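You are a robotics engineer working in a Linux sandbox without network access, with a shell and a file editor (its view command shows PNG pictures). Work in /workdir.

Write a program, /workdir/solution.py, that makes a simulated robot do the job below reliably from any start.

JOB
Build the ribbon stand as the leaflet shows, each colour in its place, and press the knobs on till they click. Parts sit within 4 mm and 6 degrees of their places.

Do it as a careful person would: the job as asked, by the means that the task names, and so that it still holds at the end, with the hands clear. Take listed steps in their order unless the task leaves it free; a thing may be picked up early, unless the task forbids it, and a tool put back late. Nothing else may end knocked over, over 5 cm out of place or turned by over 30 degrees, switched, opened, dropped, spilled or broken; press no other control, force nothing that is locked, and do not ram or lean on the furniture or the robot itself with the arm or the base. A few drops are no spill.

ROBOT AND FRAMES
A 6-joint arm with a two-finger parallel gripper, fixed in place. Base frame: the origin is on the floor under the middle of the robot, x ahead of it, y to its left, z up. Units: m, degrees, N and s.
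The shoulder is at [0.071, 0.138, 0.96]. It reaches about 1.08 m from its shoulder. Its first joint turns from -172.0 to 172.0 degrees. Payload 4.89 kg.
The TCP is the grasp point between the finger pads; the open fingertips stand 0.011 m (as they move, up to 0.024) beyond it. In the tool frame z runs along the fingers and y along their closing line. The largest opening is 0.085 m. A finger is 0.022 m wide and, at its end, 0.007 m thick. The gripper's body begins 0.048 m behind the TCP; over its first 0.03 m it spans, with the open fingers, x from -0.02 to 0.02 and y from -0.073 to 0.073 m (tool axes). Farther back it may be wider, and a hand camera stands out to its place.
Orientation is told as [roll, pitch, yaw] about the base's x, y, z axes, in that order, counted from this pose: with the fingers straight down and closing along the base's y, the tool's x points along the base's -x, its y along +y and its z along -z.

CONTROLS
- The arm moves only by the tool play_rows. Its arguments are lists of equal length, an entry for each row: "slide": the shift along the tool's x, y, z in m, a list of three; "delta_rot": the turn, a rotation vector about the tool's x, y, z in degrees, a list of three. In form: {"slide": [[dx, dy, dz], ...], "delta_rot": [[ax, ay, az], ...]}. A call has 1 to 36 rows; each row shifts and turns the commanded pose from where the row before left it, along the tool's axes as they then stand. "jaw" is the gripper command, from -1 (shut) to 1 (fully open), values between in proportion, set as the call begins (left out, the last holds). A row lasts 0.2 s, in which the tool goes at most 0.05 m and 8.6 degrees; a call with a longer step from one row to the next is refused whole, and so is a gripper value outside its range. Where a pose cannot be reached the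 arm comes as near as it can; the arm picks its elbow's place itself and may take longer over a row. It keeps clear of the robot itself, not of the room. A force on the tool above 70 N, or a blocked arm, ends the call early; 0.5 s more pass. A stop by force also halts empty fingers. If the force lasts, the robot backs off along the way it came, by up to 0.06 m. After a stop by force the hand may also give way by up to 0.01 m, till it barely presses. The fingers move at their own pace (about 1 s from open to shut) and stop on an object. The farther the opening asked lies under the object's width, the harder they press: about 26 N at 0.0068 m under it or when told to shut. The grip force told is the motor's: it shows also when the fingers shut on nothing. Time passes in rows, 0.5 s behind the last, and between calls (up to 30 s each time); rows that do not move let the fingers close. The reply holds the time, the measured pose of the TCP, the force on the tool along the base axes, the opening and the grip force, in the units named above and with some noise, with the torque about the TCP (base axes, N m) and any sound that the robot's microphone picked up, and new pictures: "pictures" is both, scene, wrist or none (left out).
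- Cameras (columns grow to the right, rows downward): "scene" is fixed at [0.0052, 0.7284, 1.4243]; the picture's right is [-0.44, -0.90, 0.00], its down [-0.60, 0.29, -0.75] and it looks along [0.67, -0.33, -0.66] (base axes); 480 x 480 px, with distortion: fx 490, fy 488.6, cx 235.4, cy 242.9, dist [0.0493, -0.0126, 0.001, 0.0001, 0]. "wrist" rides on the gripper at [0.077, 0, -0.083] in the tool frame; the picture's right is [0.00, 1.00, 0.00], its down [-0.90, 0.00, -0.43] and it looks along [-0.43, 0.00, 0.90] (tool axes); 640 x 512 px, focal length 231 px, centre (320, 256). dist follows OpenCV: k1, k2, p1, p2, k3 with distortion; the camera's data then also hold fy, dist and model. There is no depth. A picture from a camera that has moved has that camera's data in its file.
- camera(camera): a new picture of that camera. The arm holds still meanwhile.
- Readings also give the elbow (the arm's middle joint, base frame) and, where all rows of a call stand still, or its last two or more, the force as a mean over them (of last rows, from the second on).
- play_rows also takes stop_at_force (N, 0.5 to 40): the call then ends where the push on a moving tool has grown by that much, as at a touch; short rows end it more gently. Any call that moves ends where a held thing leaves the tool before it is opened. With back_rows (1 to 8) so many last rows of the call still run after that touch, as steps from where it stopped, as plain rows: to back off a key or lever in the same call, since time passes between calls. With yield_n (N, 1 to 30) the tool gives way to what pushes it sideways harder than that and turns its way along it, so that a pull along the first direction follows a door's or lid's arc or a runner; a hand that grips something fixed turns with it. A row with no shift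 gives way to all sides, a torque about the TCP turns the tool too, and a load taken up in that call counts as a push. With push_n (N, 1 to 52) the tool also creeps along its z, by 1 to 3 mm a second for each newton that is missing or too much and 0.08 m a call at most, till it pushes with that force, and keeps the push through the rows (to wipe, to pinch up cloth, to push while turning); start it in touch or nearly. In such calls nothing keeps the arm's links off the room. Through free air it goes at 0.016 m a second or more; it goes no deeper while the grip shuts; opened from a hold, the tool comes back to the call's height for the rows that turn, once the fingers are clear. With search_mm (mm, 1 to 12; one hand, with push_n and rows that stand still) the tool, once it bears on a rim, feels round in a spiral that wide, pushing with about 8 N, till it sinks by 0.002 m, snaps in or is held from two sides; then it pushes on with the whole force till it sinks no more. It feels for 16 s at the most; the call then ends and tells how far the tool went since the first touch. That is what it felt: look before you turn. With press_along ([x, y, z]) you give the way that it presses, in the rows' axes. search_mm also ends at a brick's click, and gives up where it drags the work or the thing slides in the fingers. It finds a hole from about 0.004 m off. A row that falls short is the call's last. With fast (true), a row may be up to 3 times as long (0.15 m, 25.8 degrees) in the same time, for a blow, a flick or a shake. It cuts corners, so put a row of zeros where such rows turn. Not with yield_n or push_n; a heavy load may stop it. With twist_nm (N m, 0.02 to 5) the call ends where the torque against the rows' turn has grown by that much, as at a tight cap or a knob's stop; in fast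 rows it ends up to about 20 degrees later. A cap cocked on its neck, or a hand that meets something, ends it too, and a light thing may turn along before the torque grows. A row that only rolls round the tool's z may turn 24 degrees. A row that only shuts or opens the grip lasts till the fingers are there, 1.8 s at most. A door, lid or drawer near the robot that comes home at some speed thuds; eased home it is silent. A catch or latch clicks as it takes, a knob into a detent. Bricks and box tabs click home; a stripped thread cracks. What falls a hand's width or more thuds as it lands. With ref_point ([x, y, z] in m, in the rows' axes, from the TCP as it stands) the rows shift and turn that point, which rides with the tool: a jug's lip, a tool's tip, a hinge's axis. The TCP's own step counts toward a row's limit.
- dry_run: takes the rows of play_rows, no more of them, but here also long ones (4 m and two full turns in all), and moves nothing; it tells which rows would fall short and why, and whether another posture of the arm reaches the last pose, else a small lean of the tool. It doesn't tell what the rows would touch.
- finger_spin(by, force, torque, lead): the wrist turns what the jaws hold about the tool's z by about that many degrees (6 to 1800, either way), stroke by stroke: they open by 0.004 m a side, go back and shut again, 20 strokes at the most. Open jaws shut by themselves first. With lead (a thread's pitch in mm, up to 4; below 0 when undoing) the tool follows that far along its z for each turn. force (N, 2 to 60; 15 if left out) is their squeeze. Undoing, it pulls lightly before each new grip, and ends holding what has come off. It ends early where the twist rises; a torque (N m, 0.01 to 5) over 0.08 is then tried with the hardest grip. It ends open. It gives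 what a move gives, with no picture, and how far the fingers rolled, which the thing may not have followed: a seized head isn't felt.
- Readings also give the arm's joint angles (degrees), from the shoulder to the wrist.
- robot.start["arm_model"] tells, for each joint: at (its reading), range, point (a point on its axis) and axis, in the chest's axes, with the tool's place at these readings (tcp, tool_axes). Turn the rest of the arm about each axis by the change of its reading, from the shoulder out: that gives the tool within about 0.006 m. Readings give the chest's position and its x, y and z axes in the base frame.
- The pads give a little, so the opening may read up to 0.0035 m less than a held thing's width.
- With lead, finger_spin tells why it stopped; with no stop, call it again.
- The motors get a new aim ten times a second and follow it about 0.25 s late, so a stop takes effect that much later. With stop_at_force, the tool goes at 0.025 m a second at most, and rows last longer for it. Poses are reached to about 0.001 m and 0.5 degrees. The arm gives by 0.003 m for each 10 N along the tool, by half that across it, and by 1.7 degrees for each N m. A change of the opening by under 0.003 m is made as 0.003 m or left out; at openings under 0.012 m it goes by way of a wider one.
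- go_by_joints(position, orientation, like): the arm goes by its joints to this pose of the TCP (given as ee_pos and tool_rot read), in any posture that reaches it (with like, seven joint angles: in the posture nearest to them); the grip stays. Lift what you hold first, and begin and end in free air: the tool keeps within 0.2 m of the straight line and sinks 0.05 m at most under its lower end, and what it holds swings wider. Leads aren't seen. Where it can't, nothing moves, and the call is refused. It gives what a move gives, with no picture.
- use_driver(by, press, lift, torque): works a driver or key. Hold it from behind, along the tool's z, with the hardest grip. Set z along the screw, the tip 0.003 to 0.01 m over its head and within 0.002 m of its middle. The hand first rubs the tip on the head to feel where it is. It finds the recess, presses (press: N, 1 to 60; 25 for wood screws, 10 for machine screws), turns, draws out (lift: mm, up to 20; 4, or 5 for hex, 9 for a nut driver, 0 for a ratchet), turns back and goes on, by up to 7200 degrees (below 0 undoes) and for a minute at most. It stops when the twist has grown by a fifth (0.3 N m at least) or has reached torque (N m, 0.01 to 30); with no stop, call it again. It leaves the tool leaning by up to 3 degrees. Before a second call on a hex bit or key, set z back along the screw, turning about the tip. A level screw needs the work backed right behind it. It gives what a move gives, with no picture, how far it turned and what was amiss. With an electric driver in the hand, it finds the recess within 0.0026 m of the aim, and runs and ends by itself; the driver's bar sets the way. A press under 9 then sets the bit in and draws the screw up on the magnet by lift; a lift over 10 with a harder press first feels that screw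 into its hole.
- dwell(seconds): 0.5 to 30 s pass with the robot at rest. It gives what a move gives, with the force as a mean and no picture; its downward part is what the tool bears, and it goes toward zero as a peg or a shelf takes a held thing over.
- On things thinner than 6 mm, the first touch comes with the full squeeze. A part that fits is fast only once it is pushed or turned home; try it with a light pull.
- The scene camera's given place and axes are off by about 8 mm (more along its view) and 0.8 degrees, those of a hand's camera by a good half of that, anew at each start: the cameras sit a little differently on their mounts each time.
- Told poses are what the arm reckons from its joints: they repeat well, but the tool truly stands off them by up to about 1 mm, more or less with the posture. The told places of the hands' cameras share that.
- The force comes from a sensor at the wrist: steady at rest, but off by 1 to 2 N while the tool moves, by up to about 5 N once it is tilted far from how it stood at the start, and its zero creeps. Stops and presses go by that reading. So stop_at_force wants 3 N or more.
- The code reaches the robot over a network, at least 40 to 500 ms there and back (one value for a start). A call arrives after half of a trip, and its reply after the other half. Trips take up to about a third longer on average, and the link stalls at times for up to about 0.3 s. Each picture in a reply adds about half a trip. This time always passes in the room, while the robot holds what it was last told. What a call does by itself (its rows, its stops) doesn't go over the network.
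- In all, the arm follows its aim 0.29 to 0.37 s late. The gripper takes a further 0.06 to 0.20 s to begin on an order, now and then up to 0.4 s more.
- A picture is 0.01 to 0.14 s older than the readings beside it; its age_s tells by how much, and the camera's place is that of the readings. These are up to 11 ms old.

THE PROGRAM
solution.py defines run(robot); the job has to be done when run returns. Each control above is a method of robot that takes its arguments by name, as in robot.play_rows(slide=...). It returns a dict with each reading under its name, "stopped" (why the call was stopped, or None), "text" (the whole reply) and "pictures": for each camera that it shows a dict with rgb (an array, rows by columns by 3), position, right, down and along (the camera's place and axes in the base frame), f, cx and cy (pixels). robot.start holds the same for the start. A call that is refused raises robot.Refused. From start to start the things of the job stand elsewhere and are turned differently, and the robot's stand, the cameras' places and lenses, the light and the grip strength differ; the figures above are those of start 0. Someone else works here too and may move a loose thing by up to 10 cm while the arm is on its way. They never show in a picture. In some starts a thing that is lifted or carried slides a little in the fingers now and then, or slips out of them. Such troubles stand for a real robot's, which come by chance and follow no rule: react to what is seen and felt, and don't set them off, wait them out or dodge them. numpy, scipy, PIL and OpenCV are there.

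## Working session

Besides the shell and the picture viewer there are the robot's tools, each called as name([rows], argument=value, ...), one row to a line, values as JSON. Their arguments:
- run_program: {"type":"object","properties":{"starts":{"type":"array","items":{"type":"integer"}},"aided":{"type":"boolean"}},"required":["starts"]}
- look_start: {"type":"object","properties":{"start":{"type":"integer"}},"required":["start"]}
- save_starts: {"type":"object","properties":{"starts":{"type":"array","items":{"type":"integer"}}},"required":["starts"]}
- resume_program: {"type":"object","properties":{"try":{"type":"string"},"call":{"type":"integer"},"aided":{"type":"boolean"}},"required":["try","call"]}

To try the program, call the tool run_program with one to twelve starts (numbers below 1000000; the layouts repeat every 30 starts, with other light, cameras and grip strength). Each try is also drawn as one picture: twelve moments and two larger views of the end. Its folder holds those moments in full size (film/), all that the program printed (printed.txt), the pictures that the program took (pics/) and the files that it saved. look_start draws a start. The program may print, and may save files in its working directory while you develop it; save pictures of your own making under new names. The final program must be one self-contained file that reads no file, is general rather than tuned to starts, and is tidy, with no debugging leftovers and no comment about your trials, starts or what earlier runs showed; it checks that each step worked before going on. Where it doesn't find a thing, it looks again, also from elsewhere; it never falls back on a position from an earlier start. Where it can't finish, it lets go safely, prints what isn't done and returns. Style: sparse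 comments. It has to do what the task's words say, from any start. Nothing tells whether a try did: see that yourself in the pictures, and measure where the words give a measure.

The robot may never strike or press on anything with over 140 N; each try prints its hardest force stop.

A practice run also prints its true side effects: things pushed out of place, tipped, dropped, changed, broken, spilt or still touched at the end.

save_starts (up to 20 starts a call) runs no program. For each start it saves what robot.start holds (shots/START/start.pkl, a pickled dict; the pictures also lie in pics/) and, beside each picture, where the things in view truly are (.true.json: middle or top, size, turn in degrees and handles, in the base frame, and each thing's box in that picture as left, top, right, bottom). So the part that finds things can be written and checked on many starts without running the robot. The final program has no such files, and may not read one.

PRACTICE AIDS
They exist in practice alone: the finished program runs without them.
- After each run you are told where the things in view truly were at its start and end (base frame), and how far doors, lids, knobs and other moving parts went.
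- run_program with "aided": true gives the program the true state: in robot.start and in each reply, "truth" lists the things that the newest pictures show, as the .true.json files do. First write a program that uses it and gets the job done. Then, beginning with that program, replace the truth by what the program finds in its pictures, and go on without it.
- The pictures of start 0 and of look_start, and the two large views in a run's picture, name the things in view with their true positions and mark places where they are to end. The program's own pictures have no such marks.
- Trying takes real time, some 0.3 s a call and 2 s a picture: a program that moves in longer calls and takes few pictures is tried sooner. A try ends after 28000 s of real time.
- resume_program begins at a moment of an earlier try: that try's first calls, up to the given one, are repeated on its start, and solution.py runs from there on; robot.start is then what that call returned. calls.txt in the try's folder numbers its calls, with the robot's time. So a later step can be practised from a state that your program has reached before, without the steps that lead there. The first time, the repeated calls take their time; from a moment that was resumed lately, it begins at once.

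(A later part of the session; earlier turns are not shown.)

```bash
cd /workdir && cat src/d_find.py
```

```text
class Kind:
    """A kind of part. Its frame is in the middle of its underside. Solids are (length, width, bottom, top),
    round where the width is None; a colour is a hue, its range and the least saturation."""

    def __init__(self, name, solids, shape):
        self.name, self.solids, self.shape, self.colour = name, solids, shape, shape.colour
        self.height = solids[-1][3]
        self.width = solids[0][1] or solids[0][0]
        self.middle = self.height / 2 * UP
        self.surface = np.vstack([corners(solid) for solid in solids])
        self.round = solids[0][1] is None
        self.length = max(solids[0][0], self.height)

    def centred(self, middle, axes):
        return Pose(middle - axes @ self.middle, axes)


def corners(solid):
    length, width, low, high = solid
    if width:
        return np.vstack([block(length * share, width, low, high) for share in np.linspace(0, 1, 9)])
    return lathe(*[(length / 2, z) for z in np.linspace(low, high, 2 + int((high - low) / 0.035))])


def spool(name, hue, height):
    def beside_flange(points, eye):
        share = (np.clip(eye[2], 0, height) - points[:, 2:]) / (eye[2] - points[:, 2:] + 1e-9)
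        return np.linalg.norm((points + share * (eye - points))[:, :2], axis=1) > 0.0287

    rings = [(z * UP, radius, sense) for z in (0, height) for radius, sense in ((0.0245, 1), (0.0134, -1))]
    ribbon = lathe((0.0264, 0.0012), (0.0264, height - 0.0012))
    return Kind(name + " spool", [(0.056, None, 0, height)], Shape((hue, 15, 0.22), [ribbon], rings, beside_flange))


def board(name, length, width, height, low=0.0):
    def not_glancing(points, eye):
        half = np.array([length, width]) / 2
        facing = np.sign(points[:, :2]) * unit(eye - points)[:, :2]
        return ~((np.abs(points[:, :2]) > half - 1e-5) & (facing > 0) & (facing < 0.38)).any(1)

    return Kind(name, [(length, width, 0, height)], Shape(WOOD, [block(length, width, low, height)], shown=not_glancing))


PITCH = 0.088
SHOULDER = 0.096
WOOD = (30, 14, 0.28)
BASE = board("base", 0.28, 0.1, 0.028, low=0.002)
RAIL = board("top rail", 0.224, 0.026, 0.01)
SPINDLE = Kind("spindle", [(0.016, None, 0, SHOULDER), (0.008, None, SHOULDER, 0.116)],
               Shape(WOOD, [lathe((0.0068, 0), (0.008, 0.0012), (0.008, 0.0952), (0.007, 0.0962)),
                            lathe((0.004, 0.09), (0.004, 0.1136), (0.002, 0.116))]))
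RACKED_SPINDLE = Shape(WOOD, SPINDLE.shape.pieces, shown=lambda points, eye: points[:, 2] > 0.035)
KNOB = Kind("knob", [(0.024, None, 0, 0.023)],
            Shape((352, 14, 0.35), [lathe((0.0101, 0), (0.0101, 0.012)),
                                    lathe((0.0095, 0.007), (0.0118, 0.016), (0.0118, 0.019), (0.0108, 0.0212), (0.007, 0.023))]))
RED, ORANGE = spool("red", 0, 0.033), spool("orange", 23, 0.033)
GREEN, YELLOW, PINK = spool("green", 132, 0.022), spool("yellow", 50, 0.022), spool("pink", 324, 0.022)
BLUE, PURPLE = spool("blue", 225, 0.033), spool("purple", 261, 0.033)
SPOOLS = [RED, GREEN, BLUE, ORANGE, YELLOW, PURPLE, PINK]


def peaks(score, least, apart, count):
    score, found = score.copy(), []
    while len(found) < count and score.max() > least:
        row, column = np.unravel_index(score.argmax(), score.shape)
        found.append((row, column))
        cv2.circle(score, (int(column), int(row)), apart, 0, -1)
    return found


def contrast(image, inner, outer):
    return cv2.filter2D(image, -1, inner / inner.sum() - outer / outer.sum())


def face_colour(view, centre):
    """The spool whose colour shows on a level face with this centre, if any."""
    colours = view.sample(view.project(centre + 0.019 * circle(32)))
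    hue, saturation, _ = cv2.cvtColor(np.median(colours, 0)[None, None], cv2.COLOR_RGB2HSV)[0, 0]
    kind = min(SPOOLS, key=lambda kind: abs(wrap(kind.colour[0] - hue)))
    return kind if saturation > 0.15 and abs(wrap(kind.colour[0] - hue)) < 25 else None


def find_spools(view, table):
    """The spools that lie flat on the table in one view, by the rings on their faces."""
    places = grid([*view.tool.p[:2], table + 0.028], 0.6, 0.002)
    radius = np.linalg.norm(grid((0, 0, 0), 0.028, 0.002), axis=2)
    score = contrast(-view.sample(view.project(places)).min(-1), abs(radius - 0.019) < 0.0045,
                     (abs(radius - 0.0262) < 0.0014) | (abs(radius - 0.0116) < 0.0014))
    found = {}
    for at in peaks(score, 0.1, 20, 16):
        kind = face_colour(view, places[at])
        if kind and kind not in found and view.shows(view.project(places[at] + 0.026 * circle(12))).all():
            sight = places[at] - view.eye.p
            face = view.eye.p + sight * (table + kind.height - view.eye.p[2]) / sight[2]
            pose, match = fit(kind.shape.faces(), [view], Pose(face - kind.height * UP), (5, 5, 8), reaches=(2, 1.5))
            if match > 0.75:
                found[kind] = pose
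    return found


def calibrate(mount, views, table):
    """Sets the camera's mounting error so that the spools agree between views. Returns the table's height."""
    mount.match_readings(views)
    sightings, spots = [], []
    for view in views:
        view.remount(mount)
        for kind, pose in find_spools(view, table).items():
            if norm(pose.p - view.eye.p) < 0.5:
                known = [k for k, (other, p) in enumerate(spots) if other is kind and norm((p - pose.p)[:2]) < 0.03]
                if not known:
                    spots.append((kind, pose.p))
                points, pixels, normals, found = kind.shape.faces().edges(view, pose, 1.5)
                sightings.append((view, (known or [len(spots) - 1])[0], points[found], pixels[found], normals[found]))

    def misses(x):
        error = Pose(x[:3] * 1e-3, turn(x[3:6]))
        return [x[7] + ((view.project(points + np.r_[spots[k][1][:2], table] + 1e-3 * x[[8 + 2 * k, 9 + 2 * k, 6]],
                                      view.told.shifted(-mount.offset) * error) - pixels) * normals).sum(1)
                for view, k, points, pixels, normals in sightings]

    x = np.zeros(8 + 2 * len(spots))
    prior = np.r_[0.3, 0.3, 0.2, 3, 3, 3, 1.5, np.full(len(x) - 7, 0.01)]
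    while len({id(sighting[0]) for sighting in sightings}) >= 3:
        x = least_squares(lambda x: np.concatenate(misses(x) + [prior * x]), x, loss="soft_l1").x
        errors = [np.sqrt(np.mean(miss ** 2)) for miss in misses(x)]
        if max(errors) < 0.6:
            mount.error = Pose(x[:3] * 1e-3, turn(x[3:6]))
            for view in views:
                view.remount(mount)
            return table + x[6] * 1e-3
        del sightings[int(np.argmax(errors))]
    return None


def occupancy(views, masks, places):
    """For each place, the share of the views that show it in which it has the mask's colour."""
    votes = seen = 0
    for view, mask in zip(views, masks):
        pixels = view.project(places)
        votes = votes + view.sample(pixels, mask * view.free)
        seen = seen + view.sample(pixels, view.free)
    return votes / np.maximum(seen, min(2, len(views)))


def best_views(views, kind, pose, count=3):
    showing = [view for view in views if view.shows(view.project(pose(kind.surface))).mean() > 0.7]
    return sorted(showing, key=lambda view: norm(view.eye.p - pose.p))[:count]


def find_standing(kind, views, centre, reach, count):
    """Poses of upright parts of a kind whose undersides are at the centre's height, the best first."""
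    length, width = kind.solids[0][:2]
    step = 0.004 if width else 0.003
    heights = (0.045, 0.065, 0.085) if kind is SPINDLE else (0.6 * kind.height,)
    places, masks = grid(centre, reach, step), [view.coloured(*kind.colour) for view in views]
    filled = np.min([occupancy(views, masks, places + z * UP) for z in heights], 0) ** 2
    near = grid((0, 0, 0), 0.55 * length + 0.03, step)
    yaws = np.arange(0, 180, 4) if width else [0]
    scores = []
    for yaw in yaws:
        outside = (np.maximum(abs(near @ level(yaw)) - length / 2, abs(near @ level(yaw + 90)) - width / 2)
                   if width else np.linalg.norm(near, axis=2) - length / 2)
        scores.append(contrast(filled, outside < -0.002, abs(outside - 0.016) < 0.007))
    found = []
    for at in peaks(np.max(scores, 0), 0.2, int(0.02 / step), count + 5):
        pose = Pose(places[at], turn([0, 0, yaws[np.argmax([score[at] for score in scores])]]))
        pose, match = fit(RACKED_SPINDLE if kind is SPINDLE else kind.shape, best_views(views, kind, pose), pose,
                          (6, 6, 0.5), (0, 0, 3 if width else 0), reaches=(7, 4, 2) if width else (3, 2))
        if match > 0.42 and all(norm(pose.p - other.p) > 0.015 for _, other in found):
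            found.append((match, pose))
    return [pose for _, pose in sorted(found, key=lambda item: -item[0])[:count]]


def find_clouds(kind, views, centre, reach):
    """Clouds of places above the centre's height that show the kind's colour in the views."""
    step = 0.003 if reach < 0.35 else 0.005
    masks = [view.coloured(*kind.colour) for view in views]
    places = np.array([grid(centre + z * UP, reach, step) for z in np.arange(0.004, 0.14, 0.006)], np.float32)
    filled = np.array([occupancy(views, masks, layer) for layer in places]) > 0.72
    numbers = label(binary_dilation(filled, iterations=2))[0][filled]
    places, clouds = places[filled], []
    volume = sum(length * (width or 0.8 * length) * (high - low) for length, width, low, high in kind.solids)
    for number in np.unique(numbers):
        cloud = places[numbers == number].astype(float)
        if 0.08 < len(cloud) * 0.006 * step ** 2 / volume < 9:
            clouds.append(cloud)
    return clouds


def guess_poses(kind, cloud):
    middle = cloud.mean(0)
    if kind not in (SPINDLE, RAIL):
        tilts = {0: 360, 45: 60, 90: 30, 180: 360} if kind is KNOB else {0: 360, 25: 60, 55: 45, 90: 24}
        return [kind.centred(middle, turn([0, 0, yaw]) @ turn([0, tilt, 0]))
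                for tilt, step in tilts.items() for yaw in range(0, 360, step)]
    axis = np.linalg.svd(cloud - middle, full_matrices=False)[2][0]
    guesses = []
    for axis in (axis, level(heading(axis)) if abs(axis[2]) < 0.8 or kind is RAIL else UP):
        span = (cloud - middle) @ axis
        attitudes = ([leaning(axis), leaning(-axis)] if kind is SPINDLE else
                     [leaning(axis) @ turn([0, -90, 0]) @ turn([roll, 0, 0]) for roll in (0, 90)])
        guesses += [kind.centred(middle + along * axis, axes) for axes in attitudes
                    for along in (span.min() + kind.length / 2, 0, span.max() - kind.length / 2)]
    return guesses


def settled(kind, pose, table):
    """The same pose, put the usual way round, and made exact if it stands upright."""
    middle, axes = pose(kind.middle), pose.R
    if axes[2, 2] < 0 and kind not in (SPINDLE, KNOB):
        axes = axes @ turn([180, 0, 0])
    if kind.round:
        axes = np.eye(3) if axes[2, 2] > np.cos(np.radians(14 if kind is KNOB else 2.5)) else leaning(axes[:, 2])
    elif abs(axes[2, 0]) < 0.015 and abs(axes[2, 1]) < 0.2:
        axes = turn([0, 0, heading(axes[:, 0])])
    pose = kind.centred(middle, axes)
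    return pose.at_height(table) if axes[2, 2] > 0.9999 and abs(pose.p[2] - table) < 0.004 else pose


def find_fallen(kind, views, cloud, table):
    """The pose, in any attitude, that best explains a cloud, and its match."""
    fits = []
    for guess in guess_poses(kind, cloud):
        guess = guess.shifted(max(0, table - guess(kind.surface)[:, 2].min()) * UP)
        fits.append(fit(kind.shape, views, guess, (8, 8, 8), (20, 20, 20), kind.middle, reaches=(10, 6, 3)))
    fits = [fit(kind.shape, views, pose, (3, 3, 3), (10, 10, 10), kind.middle, reaches=(4, 3, 2))
            for pose, _ in sorted(fits, key=lambda item: -item[1])[:5]]
    pose, match = max(fits, key=lambda item: item[1] * (item[0](kind.surface)[:, 2].min() > table - 0.006))
    return settled(kind, pose, table), match


def find_hold(kind, views, hold):
    """Where a part is in the hand: where it was, unless it shows clearly that it has slid between the pads."""
    pads = Pose([0, 0, 0.012])
    pivot = kind.middle if kind is KNOB else hold.inv()(pads.p)
    twist = 1 if kind is RAIL else 0.2
    still, match = fit(kind.shape, views, hold, (0.15, 0.5, 0.15), (0.3, 0.05, twist), pivot, reaches=(4, 2))
    if match > 0.62:
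        return still
    choices = [(max(match + 0.15, 0.5), still)]
    pitches, play = ((0,), 0.2) if kind is KNOB else ((0, -5, 5, -11, 11), 0.5 if kind is SPINDLE else 3)
    for x, z, pitch in itertools.product((0, -0.006, 0.006, -0.012, 0.012), (-0.002, 0.007), pitches):
        slid = pads * Pose([x, 0, z], turn([0, pitch, 0])) * pads.inv() * hold
        slid, match = fit(kind.shape, views, slid, (4, 0.5, 4), (0.3, play, twist), pivot, reaches=(10, 6, 3, 2))
        choices.append((match - 0.005 * hold.gap(slid)[1] - 3 * norm(slid(pivot) - hold(pivot)), slid))
    return max(choices, key=lambda choice: choice[0])[1]


def label_contrast(views, base):
    """How much redder the middle of the base's -y side is than the rest of it; None if no view shows it."""
    face = base(np.array([[(x, -0.05, z) for x in np.linspace(-0.09, 0.09, 37)] for z in (0.01, 0.015, 0.02)]))
    middle = np.abs(np.linspace(-0.09, 0.09, 37)) < 0.036
    votes = []
    for view in views:
        sight = view.eye.p - face[1, 18]
        pixels = view.project(face)
        if -unit(sight) @ base.R[:, 1] * 0.016 * view.f / norm(sight) > 2.5 and view.shows(pixels[:, middle]).mean() > 0.8:
            wood = view.sample(pixels, view.coloured(32, 14, 0.3))
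            red = view.sample(pixels, view.coloured(350, 24, 0.15))
            if wood[:, ~middle].mean() > 0.5:
                votes.append(red[:, middle].mean() - wood[:, middle].mean())
    return float(np.median(votes)) if votes else None


def find_leaflet(views, table):
    """The leaning sheet, from print matched between views: a pose with x along its foot and y up its slope."""
    sift, matcher = cv2.SIFT_create(contrastThreshold=0.025), cv2.BFMatcher()
    marks = [sift.detectAndCompute(np.clip(view.rgb.mean(2) * 210, 0, 255).astype(np.uint8),
                                   view.free.astype(np.uint8)) for view in views]
    cloud = []
    for (a, (spots_a, codes_a)), (b, (spots_b, codes_b)) in itertools.combinations(zip(views, marks), 2):
        if norm(a.eye.p - b.eye.p) < 0.12 or min(len(spots_a), len(spots_b)) < 2:
            continue
        for best, second in matcher.knnMatch(codes_a, codes_b, 2):
            if best.distance < 0.8 * second.distance:
                u, v = a.rays(spots_a[best.queryIdx].pt), b.rays(spots_b[best.trainIdx].pt)
                s, t = np.linalg.lstsq(np.column_stack([u, -v]), b.eye.p - a.eye.p, rcond=None)[0]
                point = a.eye.p + s * u
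                if 0.1 < s < 1 and norm(point - b.eye.p - t * v) < 0.003 and 0.01 < point[2] - table < 0.3:
                    cloud.append(point)
    cloud, on_sheet = np.array(cloud), np.zeros(0, bool)
    if len(cloud) < 20:
        return None
    for a, b, c in cloud[np.random.default_rng(0).integers(len(cloud), size=(600, 3))]:
        normal = unit(np.cross(b - a, c - a))
        close = (np.abs((cloud - a) @ normal) < 0.005) & (np.linalg.norm(cloud - (a + b + c) / 3, axis=1) < 0.3)
        if 0.15 < abs(normal[2]) < 0.8 and close.sum() > on_sheet.sum():
            on_sheet = close
    if on_sheet.sum() < 20:
        return None
    middle = cloud[on_sheet].mean(0)
    normal = np.linalg.svd(cloud[on_sheet] - middle, full_matrices=False)[2][2]
    normal *= np.sign(normal[2])
    along = unit(np.cross(UP, normal))
    slope = np.cross(normal, along)
    middle = middle + along * np.mean(np.percentile((cloud[on_sheet] - middle) @ along, (2, 98)))
    return Pose(middle - slope * (middle[2] - table) / slope[2], np.column_stack([along, slope, normal]))
```

```bash
cd /workdir && cat src/e_move.py src/f_bench.py
```

```text
class Setback(Exception):
    """A step did not work out; it may be tried again."""


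class Arm:
    """The robot's controls, in terms of poses in the base frame."""

    def __init__(self, robot):
        self.robot = robot
        self.kinematics = Kinematics(robot.start)
        self.clicks = 0
        self.read(robot.start)
        self.mount = Mount(robot.start["pictures"]["wrist"], self.pose)

    def read(self, reply):
        self.reply = reply
        self.pose = Pose(reply["ee_pos"], Rotation.from_euler("xyz", reply["tool_rot"], degrees=True).as_matrix() @ TOOL_DOWN)
        self.opening = reply["gripper_width"]
        self.support = reply["wrist_force"][2]
        self.clicks += any(sound in str(reply.get("heard")) for sound in ("snap", "click"))
        return reply["stopped"]

    def send(self, rows, **options):
        try:
            return self.read(self.robot.play_rows(slide=[row.p.tolist() for row in rows],
                                                  delta_rot=[turn_vector(row.R).tolist() for row in rows], **options))
        except self.robot.Refused as refusal:
            raise Setback(f"a move was refused: {refusal}") from refusal

    def look(self):
        if "wrist" not in self.reply["pictures"]:
            self.stay(1, pictures="wrist")
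        return View(self.reply["pictures"]["wrist"], self.pose, self.opening, self.mount)

    def reaches(self, tool, margin=1.0):
        spare, roll, _ = self.kinematics.solve(tool)
        low, high = self.kinematics.roll_range
        return 0.012 * margin < spare < 0.61 - 0.01 * margin and low + 4 * margin < roll < high - 4 * margin

    def outward(self, point):
        return heading(point - self.kinematics.foot)

    def steps(self, corners, stride):
        """Poses along straight legs, eased at the corners, with the last joint kept within its range."""
        poses = []
        for a, b in zip(corners, corners[1:]):
            roll_a, roll_b = self.kinematics.solve(a)[1], self.kinematics.solve(b)[1]
            a, b = a * Pose(R=turn([0, 0, -roll_a])), b * Pose(R=turn([0, 0, -roll_b]))
            distance, angle = a.gap(b)
            count = int(1.35 * max(distance / stride, (angle + abs(roll_b - roll_a)) / 8.4)) + 1
            for k in range(1, count + 1):
                share = k / count - 0.05 * np.sin(2 * np.pi * k / count)
                poses.append(a.towards(b, share) * Pose(R=turn([0, 0, roll_a + share * (roll_b - roll_a)])))
        return poses

    def play(self, poses, opening=None, **options):
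        """Runs through the poses; returns why the arm stopped early, or None."""
        if opening is not None:
            options["jaw"] = float(np.clip(opening / 0.0425 - 1, -1, 1))
        rows = [a.inv() * b for a, b in zip([self.pose] + poses, poses)] + [Pose()] * 2
        for first in range(0, len(rows), 36):
            stopped = self.send(rows[first:first + 36], **options)
            if stopped:
                return stopped
        return None

    def move(self, *corners, stride=0.045, **options):
        return self.play(self.steps([self.pose, *corners], stride), **options)

    def stay(self, rows, **options):
        return self.send([Pose()] * rows, **options)

    def grip(self, opening):
        self.stay(4, jaw=float(np.clip(opening / 0.0425 - 1, -1, 1)))

    def shift(self, by, stride=0.005, **options):
        """Sideways first, then up or down; the hand keeps its attitude."""
        count = int(norm(by) / stride) + 1
        across = min(count, int(norm(by[:2]) / stride) + 1)
        return self.play([self.pose.shifted(by * [min(1, k / across), min(1, k / across), k / count])
                          for k in range(1, count + 1)], **options)

    def square_up(self, goal):
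        """The arm skips small turns, so it turns away and back until its heading is right."""
        for _ in range(5):
            if abs(turn_vector(goal.R @ self.pose.R.T)[2]) < 0.13:
                break
            self.play([Pose(goal.p + 0.004 * UP, turn([0, 0, 2.5]) @ goal.R), goal])

    def ease_off(self, unloaded):
        """Takes back the arm's give under a push from below."""
        if self.support - unloaded > 3:
            self.move(self.pose.shifted(0.0003 * (self.support - unloaded - 1) * UP))

    def press(self, force, rows=6, **options):
        self.stay(rows, push_n=force, press_along=(-UP @ self.pose.R).tolist(), **options)


CAMERA = (0.083, 0, -0.096, 0.033)


@functools.lru_cache(None)
def hand_spheres(millimetres):
    """Rows of x, y, z and radius that stand for the hand and its camera at this opening."""
    spheres = [(0, 0, z, 0.041) for z in (-0.11, -0.14, -0.17, -0.2)] + [CAMERA, (0.055, 0, -0.12, 0.025)]
    for piece in hand_pieces(millimetres / 1000):
        spheres += [(*(a + b) / 2, 0) for a, b in itertools.combinations_with_replacement(piece[:8], 2)]
    return np.unique(np.round(spheres, 4), axis=0)


class Obstacles:
    """Boxes and cylinders, as pairs of a pose and a solid."""

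    def __init__(self, placed):
        self.axes = np.array([pose.R for pose, _ in placed])
        self.centres = np.array([pose((low + high) / 2 * UP) for pose, (_, _, low, high) in placed])
        self.halves = np.array([(length, width or length, high - low) for _, (length, width, low, high) in placed]) / 2
        self.round = np.array([solid[1] is None for _, solid in placed])

    def clearance(self, centres, radii=0.0):
        local = np.abs((centres[None] - self.centres[:, None]) @ self.axes)
        local[self.round, :, 0] = np.hypot(local[self.round, :, 0], local[self.round, :, 1])
        local[self.round, :, 1] = -1
        beyond = local - self.halves[:, None]
        return float((np.linalg.norm(np.maximum(beyond, 0), axis=2) + np.minimum(beyond.max(2), 0) - radii).min())

    def hides(self, eye, points):
        start = (eye - self.centres)[:, None] @ self.axes
        sight = (points - eye)[None] @ self.axes + 1e-9
        crossings = np.stack([(side * self.halves[:, None] - start) / sight for side in (-1, 1)])
        enters, leaves = crossings.min(0).max(2), crossings.max(0).min(2)
        return ((enters < leaves) & (enters < 0.99) & (leaves > 0)).any(0)


class Part:
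    def __init__(self, kind):
        self.kind, self.pose, self.seat = kind, None, None


class Seat:
    """A part's place in the base's frame, and the height from which the part is guided down to it."""

    def __init__(self, kind, side, height):
        self.kind, self.pose = kind, Pose([SIDES[side], 0, height])
        self.mouth = BASE.height if kind is SPINDLE else TIP
        self.name = f"{kind.name} ({side})"


# The leaflet's steps, seen with the label in front; the label is on the base's -y side.
SIDES = {"left": -PITCH, "middle": 0.0, "right": PITCH}
FLOOR = 0.004
TIP = FLOOR + SPINDLE.height
SEATS = ([Seat(SPINDLE, side, FLOOR) for side in SIDES]
         + [Seat(RED, "left", 0.028), Seat(GREEN, "middle", 0.028), Seat(BLUE, "right", 0.028)]
         + [Seat(ORANGE, "left", 0.061), Seat(YELLOW, "middle", 0.05), Seat(PURPLE, "right", 0.061)]
         + [Seat(PINK, "middle", 0.072), Seat(RAIL, "middle", FLOOR + SHOULDER)]
         + [Seat(KNOB, side, FLOOR + SHOULDER + RAIL.height) for side in SIDES])
REST_HEIGHT = 0.014
RACK = [(0.17, 0.04, 0, 0.027), (0.21, 0.024, 0, 0.006)]
REST = [(0.19, 0.024, -REST_HEIGHT, 0)]
LEAFLET = [(0.47, 0.32, -0.01, 0.002)]
USUAL_TABLE_HEIGHT = 0.74
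WIDE = 0.085


class Bench:
    """What is known of the things on the bench, and the arm's ways among them."""

    def __init__(self, arm, scene):
        self.arm = arm
        self.table = USUAL_TABLE_HEIGHT
        self.centre = scene["position"] + scene["along"] * (self.table - scene["position"][2]) / scene["along"][2]
        self.base = Part(BASE)
        self.parts = [Part(seat.kind) for seat in SEATS]
        self.fixtures = {}
        self.table_spots = []
        self.held = self.hold = None

    def loose(self, kind=None):
        return [part for part in self.parts if kind in (None, part.kind) and not part.seat and part is not self.held]

    def open_seats(self):
        return [seat for seat in SEATS if all(part.seat is not seat for part in self.parts)]

    def set_base(self, pose):
        self.base.pose = pose
        for part in self.parts:
            if part.seat:
                part.pose = pose * part.seat.pose

    def on_table(self, point):
        return np.array([point[0], point[1], self.table])

    def bodies(self, skip=()):
        parts = [part for part in [self.base] + self.parts if part.pose and part is not self.held and part not in skip]
        return ([(part.pose, solid) for part in parts for solid in part.kind.solids]
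                + [(pose, solid) for pose, solids in self.fixtures.values() for solid in solids])

    def obstacles(self, skip=(), sunk=0.0):
        return Obstacles(self.bodies(skip) + [(Pose((self.table - sunk) * UP), (9, 9, -1, 0))])

    def room(self, obstacles, tool, opening):
        hand = hand_spheres(round(opening * 1000))
        elbow, w1, w2, w3 = self.arm.kinematics.solve(tool)[2]
        links = [w3, (w2 + w3) / 2, w2, (w1 + w2) / 2, w1, 0.8 * w1 + 0.2 * elbow]
        return obstacles.clearance(np.vstack([tool(hand[:, :3]), links]), np.r_[hand[:, 3], [0.06] * 6])

    def route(self, goal, opening):
        """Corners of the lowest way to the goal that has room to spare."""
        arm, obstacles = self.arm, self.obstacles()
        load = self.hold(self.held.kind.surface) if self.held else np.array([[0, 0, 0.024]])

        def room(tool):
            return min(self.room(obstacles, tool, opening), obstacles.clearance(tool(load)))

        ends = [arm.pose, goal]
        needed = min(0.015, room(arm.pose) - 0.001, room(goal) - 0.001)
        hang = max(end.p[2] - end(load)[:, 2].min() for end in ends)
        lowest = max(self.table + hang + (0.05 if self.held else 0.14), min(end.p[2] for end in ends))
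        options = sorted(itertools.product(np.arange(0, 0.26, 0.025), (0, 0.04, 0.08, 0.14, 0.22, -0.06)),
                         key=lambda option: option[0] + abs(option[1]))
        for rise, pull in options:
            above = [end.at_height(max(lowest + rise, end.p[2])) for end in ends]
            drawn_in = [pose.shifted(-pull * level(arm.outward(pose.p))) for pose in above]
            corners = [arm.pose, *filter(arm.reaches, [above[0], *drawn_in, above[1]]), goal]
            corners = corners[:1] + [b for a, b in zip(corners, corners[1:]) if sum(a.gap(b)) > 1e-6]
            if all(arm.reaches(pose, 0.5) and room(pose) > needed for pose in arm.steps(corners, 0.02)):
                return corners[1:]
        raise Setback("there is no free way for the arm")

    def travel(self, goal, opening=None):
        corners = self.route(goal, max(self.arm.opening, opening or 0))
        stopped = self.arm.move(*corners, stride=0.035 if self.held else 0.048, opening=opening, pictures="wrist")
        self.check_grip()
        if stopped or self.arm.pose.gap(goal)[0] > 0.015:
            raise Setback("the arm was stopped on its way")

    def check_grip(self):
        if self.held and self.arm.opening < min(self.held.kind.width - 0.006, 0.005 if self.held.kind is RAIL else 1):
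            part, self.held = self.held, None
            part.pose = None
            raise Setback(f"the {part.kind.name} is not in the fingers")
```

```bash
cd /workdir && cat src/g_scout.py
```

```text
# Where the hand goes for an overview: swing from the bench's middle, distance from the arm's foot, and lean.
STATIONS = [(-22, 0.6, 10), (0, 0.58, 10), (25, 0.6, 10), (18, 0.72, 28), (-5, 0.72, 28)]
OTHER_STATIONS = [(-30, 0.78, 12), (-12, 0.66, -12), (12, 0.66, -12), (34, 0.78, 12)]


class Scout:
    """Finds things with the wrist camera and keeps the bench up to date."""

    def __init__(self, bench):
        self.bench, self.arm = bench, bench.arm

    def views_from(self, tools):
        views, held = [], self.bench.held
        for tool in filter(None, tools):
            try:
                self.bench.travel(tool, None if held else WIDE)
                views.append(self.arm.look())
            except Setback:
                if self.bench.held is not held:
                    raise
        return views

    def vantage(self, target, distance, yaw, slant, spread):
        """A free pose from which the camera looks at the target, towards yaw and slanted from straight down."""
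        obstacles = self.bench.obstacles()
        options = itertools.product(np.arange(-spread, spread + 1, 15), (0, 10, -10, 20, -20, 35, -35, -50),
                                    (0, 0.03, 0.07, 0.12, 0.2), (0, 15, 30))
        for swing, lean, back, more in sorted(options, key=lambda o: abs(o[0]) + abs(o[1]) + 700 * o[2] + 2 * o[3]):
            if -12 <= slant + more - lean <= 26:
                R = hand_axes(yaw + swing, lean)
                eye = target - (distance + back) * hand_axes(yaw + swing, slant + more)[:, 2]
                tool = Pose(eye - R @ self.arm.mount.on_tool.p, R)
                if self.arm.reaches(tool, 2) and self.bench.room(obstacles, tool, WIDE) > (0.1 if self.bench.held else 0.025):
                    return tool
        return None

    def views_of(self, target, distance):
        outward = self.arm.outward(target)
        return self.views_from([self.vantage(target, distance, outward + swing, 28, 75) for swing in (-105, 0, 105)])

    def overview(self, stations):
        facing, height = self.arm.outward(self.bench.centre), self.bench.table + 0.33
        return self.views_from([Pose(self.arm.kinematics.foot + radius * level(facing + swing),
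                                     hand_axes(facing + swing, lean)).at_height(height) for swing, radius, lean in stations])

    def survey(self):
        bench = self.bench
        views = self.overview(STATIONS)
        self.identify(views, [])
        close = self.calibration_views()
        if not self.identify(views, close):
            views += self.overview(OTHER_STATIONS)
            self.identify(views, close)
        if not bench.base.pose:
            raise Setback("the base was not found")
        spots = [bench.on_table(part.pose.p) for part in bench.parts if part.pose]
        bench.table_spots = [(a + b + share * bench.base.pose.p) / (2 + share)
                             for a, b in itertools.combinations_with_replacement(spots, 2) for share in (0.4, 1.2)]
        self.find_label(views + close)

    def calibration_views(self):
        """Views of one spool with the hand turned and leaning in different ways."""
        obstacles, choices = self.bench.obstacles(), []
        for spot in [part.pose.p for part in self.bench.parts if part.kind in SPOOLS and part.pose]:
            tools = []
            for swing, lean, distance in ((-120, 0, 0.17), (-40, 0, 0.12), (0, 25, 0.15), (40, -20, 0.15), (120, 0, 0.15)):
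                R = hand_axes(self.arm.outward(spot) - 10 + swing, lean)
                tool = Pose(spot - distance * R[:, 2], R)
                if self.arm.reaches(tool, 2) and self.bench.room(obstacles, tool, WIDE) > 0.04:
                    tools.append(tool)
            choices.append((len(tools) - abs(norm(spot - self.arm.kinematics.foot) - 0.65), tools))
        return self.views_from(max(choices, key=lambda choice: choice[0])[1]) if choices else []

    def identify(self, views, close):
        """Calibrates the camera and finds the things as they are laid out; tells whether all were found."""
        bench = self.bench
        table = calibrate(self.arm.mount, views + close, bench.table)
        bench.table = table or bench.table
        leaflet = find_leaflet(views, bench.table)
        if leaflet:
            bench.fixtures["leaflet"] = (leaflet * Pose([0, 0.15, 0]), LEAFLET)
        sightings = [(view, *item) for view in views + close for item in find_spools(view, bench.table).items()]
        for view, kind, pose in sorted(sightings, key=lambda item: -norm(item[0].eye.p - item[2].p)):
            bench.loose(kind)[0].pose = fit(kind.shape.faces(), [view], pose.at_height(bench.table), (5, 5, 0))[0]
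        for kind, height in ((BASE, 0), (RAIL, REST_HEIGHT), (SPINDLE, 0), (KNOB, 0)):
            parts = bench.loose(kind) or [bench.base]
            poses = find_standing(kind, views, bench.on_table(bench.centre) + height * UP, 0.65, len(parts))
            for part, pose in itertools.zip_longest(parts, poses):
                part.pose = pose
        rail, spots = bench.loose(RAIL)[0].pose, [part.pose.p for part in bench.loose(SPINDLE) if part.pose]
        if rail:
            bench.fixtures["rest"] = (rail, REST)
        if spots:
            bench.fixtures["rack"] = (Pose(np.mean(spots, 0), turn([0, 0, heading(spots[-1] - spots[0])])), RACK)
        return bool(table and leaflet and all(part.pose for part in bench.parts + [bench.base]))

    def find_label(self, views):
        """Turns the base's frame so that the label is on its -y side."""
        bench = self.bench
        sides = [bench.base.pose, bench.base.pose * Pose(R=turn([0, 0, 180]))]
        sides.sort(key=lambda pose: -pose.R[:, 1] @ level(self.arm.outward(pose.p)))
        for side in sides:
            views = views + self.views_from([self.vantage(side([0, -0.05, 0.014]), 0.2, heading(side.R[:, 1]), 35, 45)])
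            if (label_contrast(views, side) or 0) > 0:
                bench.set_base(side)
                return
        bench.set_base(max(sides, key=lambda side: label_contrast(views, side) or 0))

    def screened(self, views, part, from_tool=False):
        """Copies of the views that leave out what other things hide of the part."""
        bench, copies = self.bench, [copy.copy(view) for view in views]
        for view in copies:
            frame = view.tool.inv() if from_tool else Pose()
            bodies = bench.bodies([part])
            if bench.held and bench.held is not part:
                bodies += [(view.tool * bench.hold, solid) for solid in bench.held.kind.solids]
            view.eye = frame * view.eye
            view.screen = Obstacles([(frame * pose, solid) for pose, solid in bodies]) if bodies else None
        return copies

    def track(self, part, views):
        """Refines where a loose part is; returns how well it matches there."""
        kind, pose = part.kind, part.pose
        if pose.R[2, 2] > 0.9999:
            shift, tilt = (5, 5, 0.3), (0.3, 0.3, 0) if kind is SPINDLE else (0, 0, 0 if kind.round else 2)
        else:
            shift, tilt = (3, 3, 0.3), (0.5, 0.5, 3)
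        pose, match = fit(kind.shape, self.screened(views, part), pose, shift, tilt, kind.middle, reaches=(8, 4, 2))
        if match > CONFIRMED:
            part.pose = pose
        return match

    def track_base(self, views):
        match = self.track(self.bench.base, views)
        self.bench.set_base(self.bench.base.pose.at_height(self.bench.table))
        return match

    def measure_hold(self, view):
        bench = self.bench
        bench.hold = find_hold(bench.held.kind, self.screened([view], bench.held, from_tool=True), bench.hold)

    def on_seat(self, part, seat, views):
        """Whether the views show the part on this seat."""
        kind, place = part.kind, self.bench.base.pose * seat.pose
        tilt = (0, 0, 0) if kind is KNOB else (1, 1, 0 if kind.round else 1)
        pose, match = fit(kind.shape, self.screened(views, part), place, (1.5, 1.5, 1.5), tilt, kind.middle)
        return match > CONFIRMED and norm(pose(kind.middle) - place(kind.middle)) < (0.0045 if kind is KNOB else 0.0035)

    def find_base(self, views):
        """Finds the base again after it has been moved."""
        bench, before = self.bench, self.bench.base.pose
        for stations in ([], STATIONS, OTHER_STATIONS):
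            views = views + self.overview(stations)
            for pose in find_standing(BASE, views, before.p, 0.35, 1):
                turned = wrap(heading(pose.R[:, 0]) - heading(before.R[:, 0]), 180)
                bench.set_base(Pose(pose.p, turn([0, 0, turned]) @ before.R))
                self.track_base(views)
                if abs(turned) > 50:
                    self.find_label(views)
                return
        raise Setback("the base was not found")

    def clouds(self, part, views, spot, reach):
        """Patches of the part's colour that no known thing accounts for, the nearest to the spot first."""
        bench, kind = self.bench, part.kind
        alike = [other.pose(1.06 * other.kind.surface) for other in bench.parts + [bench.base]
                 if other.pose and other is not part and abs(wrap(other.kind.colour[0] - kind.colour[0])) < 25]
        alike += [pose(corners(solids[0])) for name, (pose, solids) in bench.fixtures.items() if name == "leaflet"]
        copies = [copy.copy(view) for view in views]
        for view in copies:
            view.free = view.free.copy()
            for points in alike:
                view.paint(view.free, points, 0)
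            view.free = cv2.erode(view.free, np.ones((3, 3)))
        clouds = [cloud for cloud in find_clouds(kind, copies, bench.on_table(spot), reach)
                  if norm((cloud.mean(0) - self.arm.kinematics.foot)[:2]) < 1.15] if len(views) > 1 else []
        return sorted(clouds, key=lambda cloud: (0.1 + norm((cloud.mean(0) - spot)[:2])) / len(cloud) ** 0.5)

    def search(self, part, views, spot, reach):
        """Finds a lost part in the views, however it lies, and takes a closer look where they leave doubt."""
        kind, table = part.kind, self.bench.table
        for cloud in self.clouds(part, views, spot, reach)[:3]:
            middle = cloud.mean(0)
            showing = best_views(views, KNOB, Pose(middle))
            pose, match = find_fallen(kind, self.screened(showing, part), cloud, table)
            if match < 0.7 or kind is KNOB or max(norm(view.eye.p - middle) for view in showing) > 0.38:
                close = self.views_of(middle, 0.14 + 0.5 * kind.length)
                cloud = (self.clouds(part, close, middle, 0.04 + 0.6 * kind.length) + [cloud])[0]
                pose, match = find_fallen(kind, self.screened(close, part), cloud, table)
            if match > CONFIRMED:
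                part.pose = pose
                return True
        return False

    def search_bench(self, part):
        for stations in (STATIONS, OTHER_STATIONS):
            if self.search(part, self.overview(stations), self.bench.centre, 0.75):
                return
        raise Setback(f"the {part.kind.name} was not found")

    def review(self, spot):
        """Looks round a spot where something went wrong, and finds what is no longer where it was."""
        bench = self.bench
        views = self.views_of(bench.on_table(spot) + 0.02 * UP, 0.28)
        if self.track_base(views) < REFUTED:
            self.find_base(views)
        for part in bench.loose():
            if part.pose and norm((part.pose.p - spot)[:2]) < 0.22:
                if self.track(part, best_views(views, part.kind, part.pose)) < REFUTED:
                    part.pose = None
        for part in bench.loose():
            if not part.pose:
                seats = [seat for seat in bench.open_seats() if seat.kind is part.kind and self.on_seat(part, seat, views)]
                if seats:
                    part.seat, part.pose = seats[0], bench.base.pose * seats[0].pose
                else:
                    self.search(part, views, spot, 0.33)
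```

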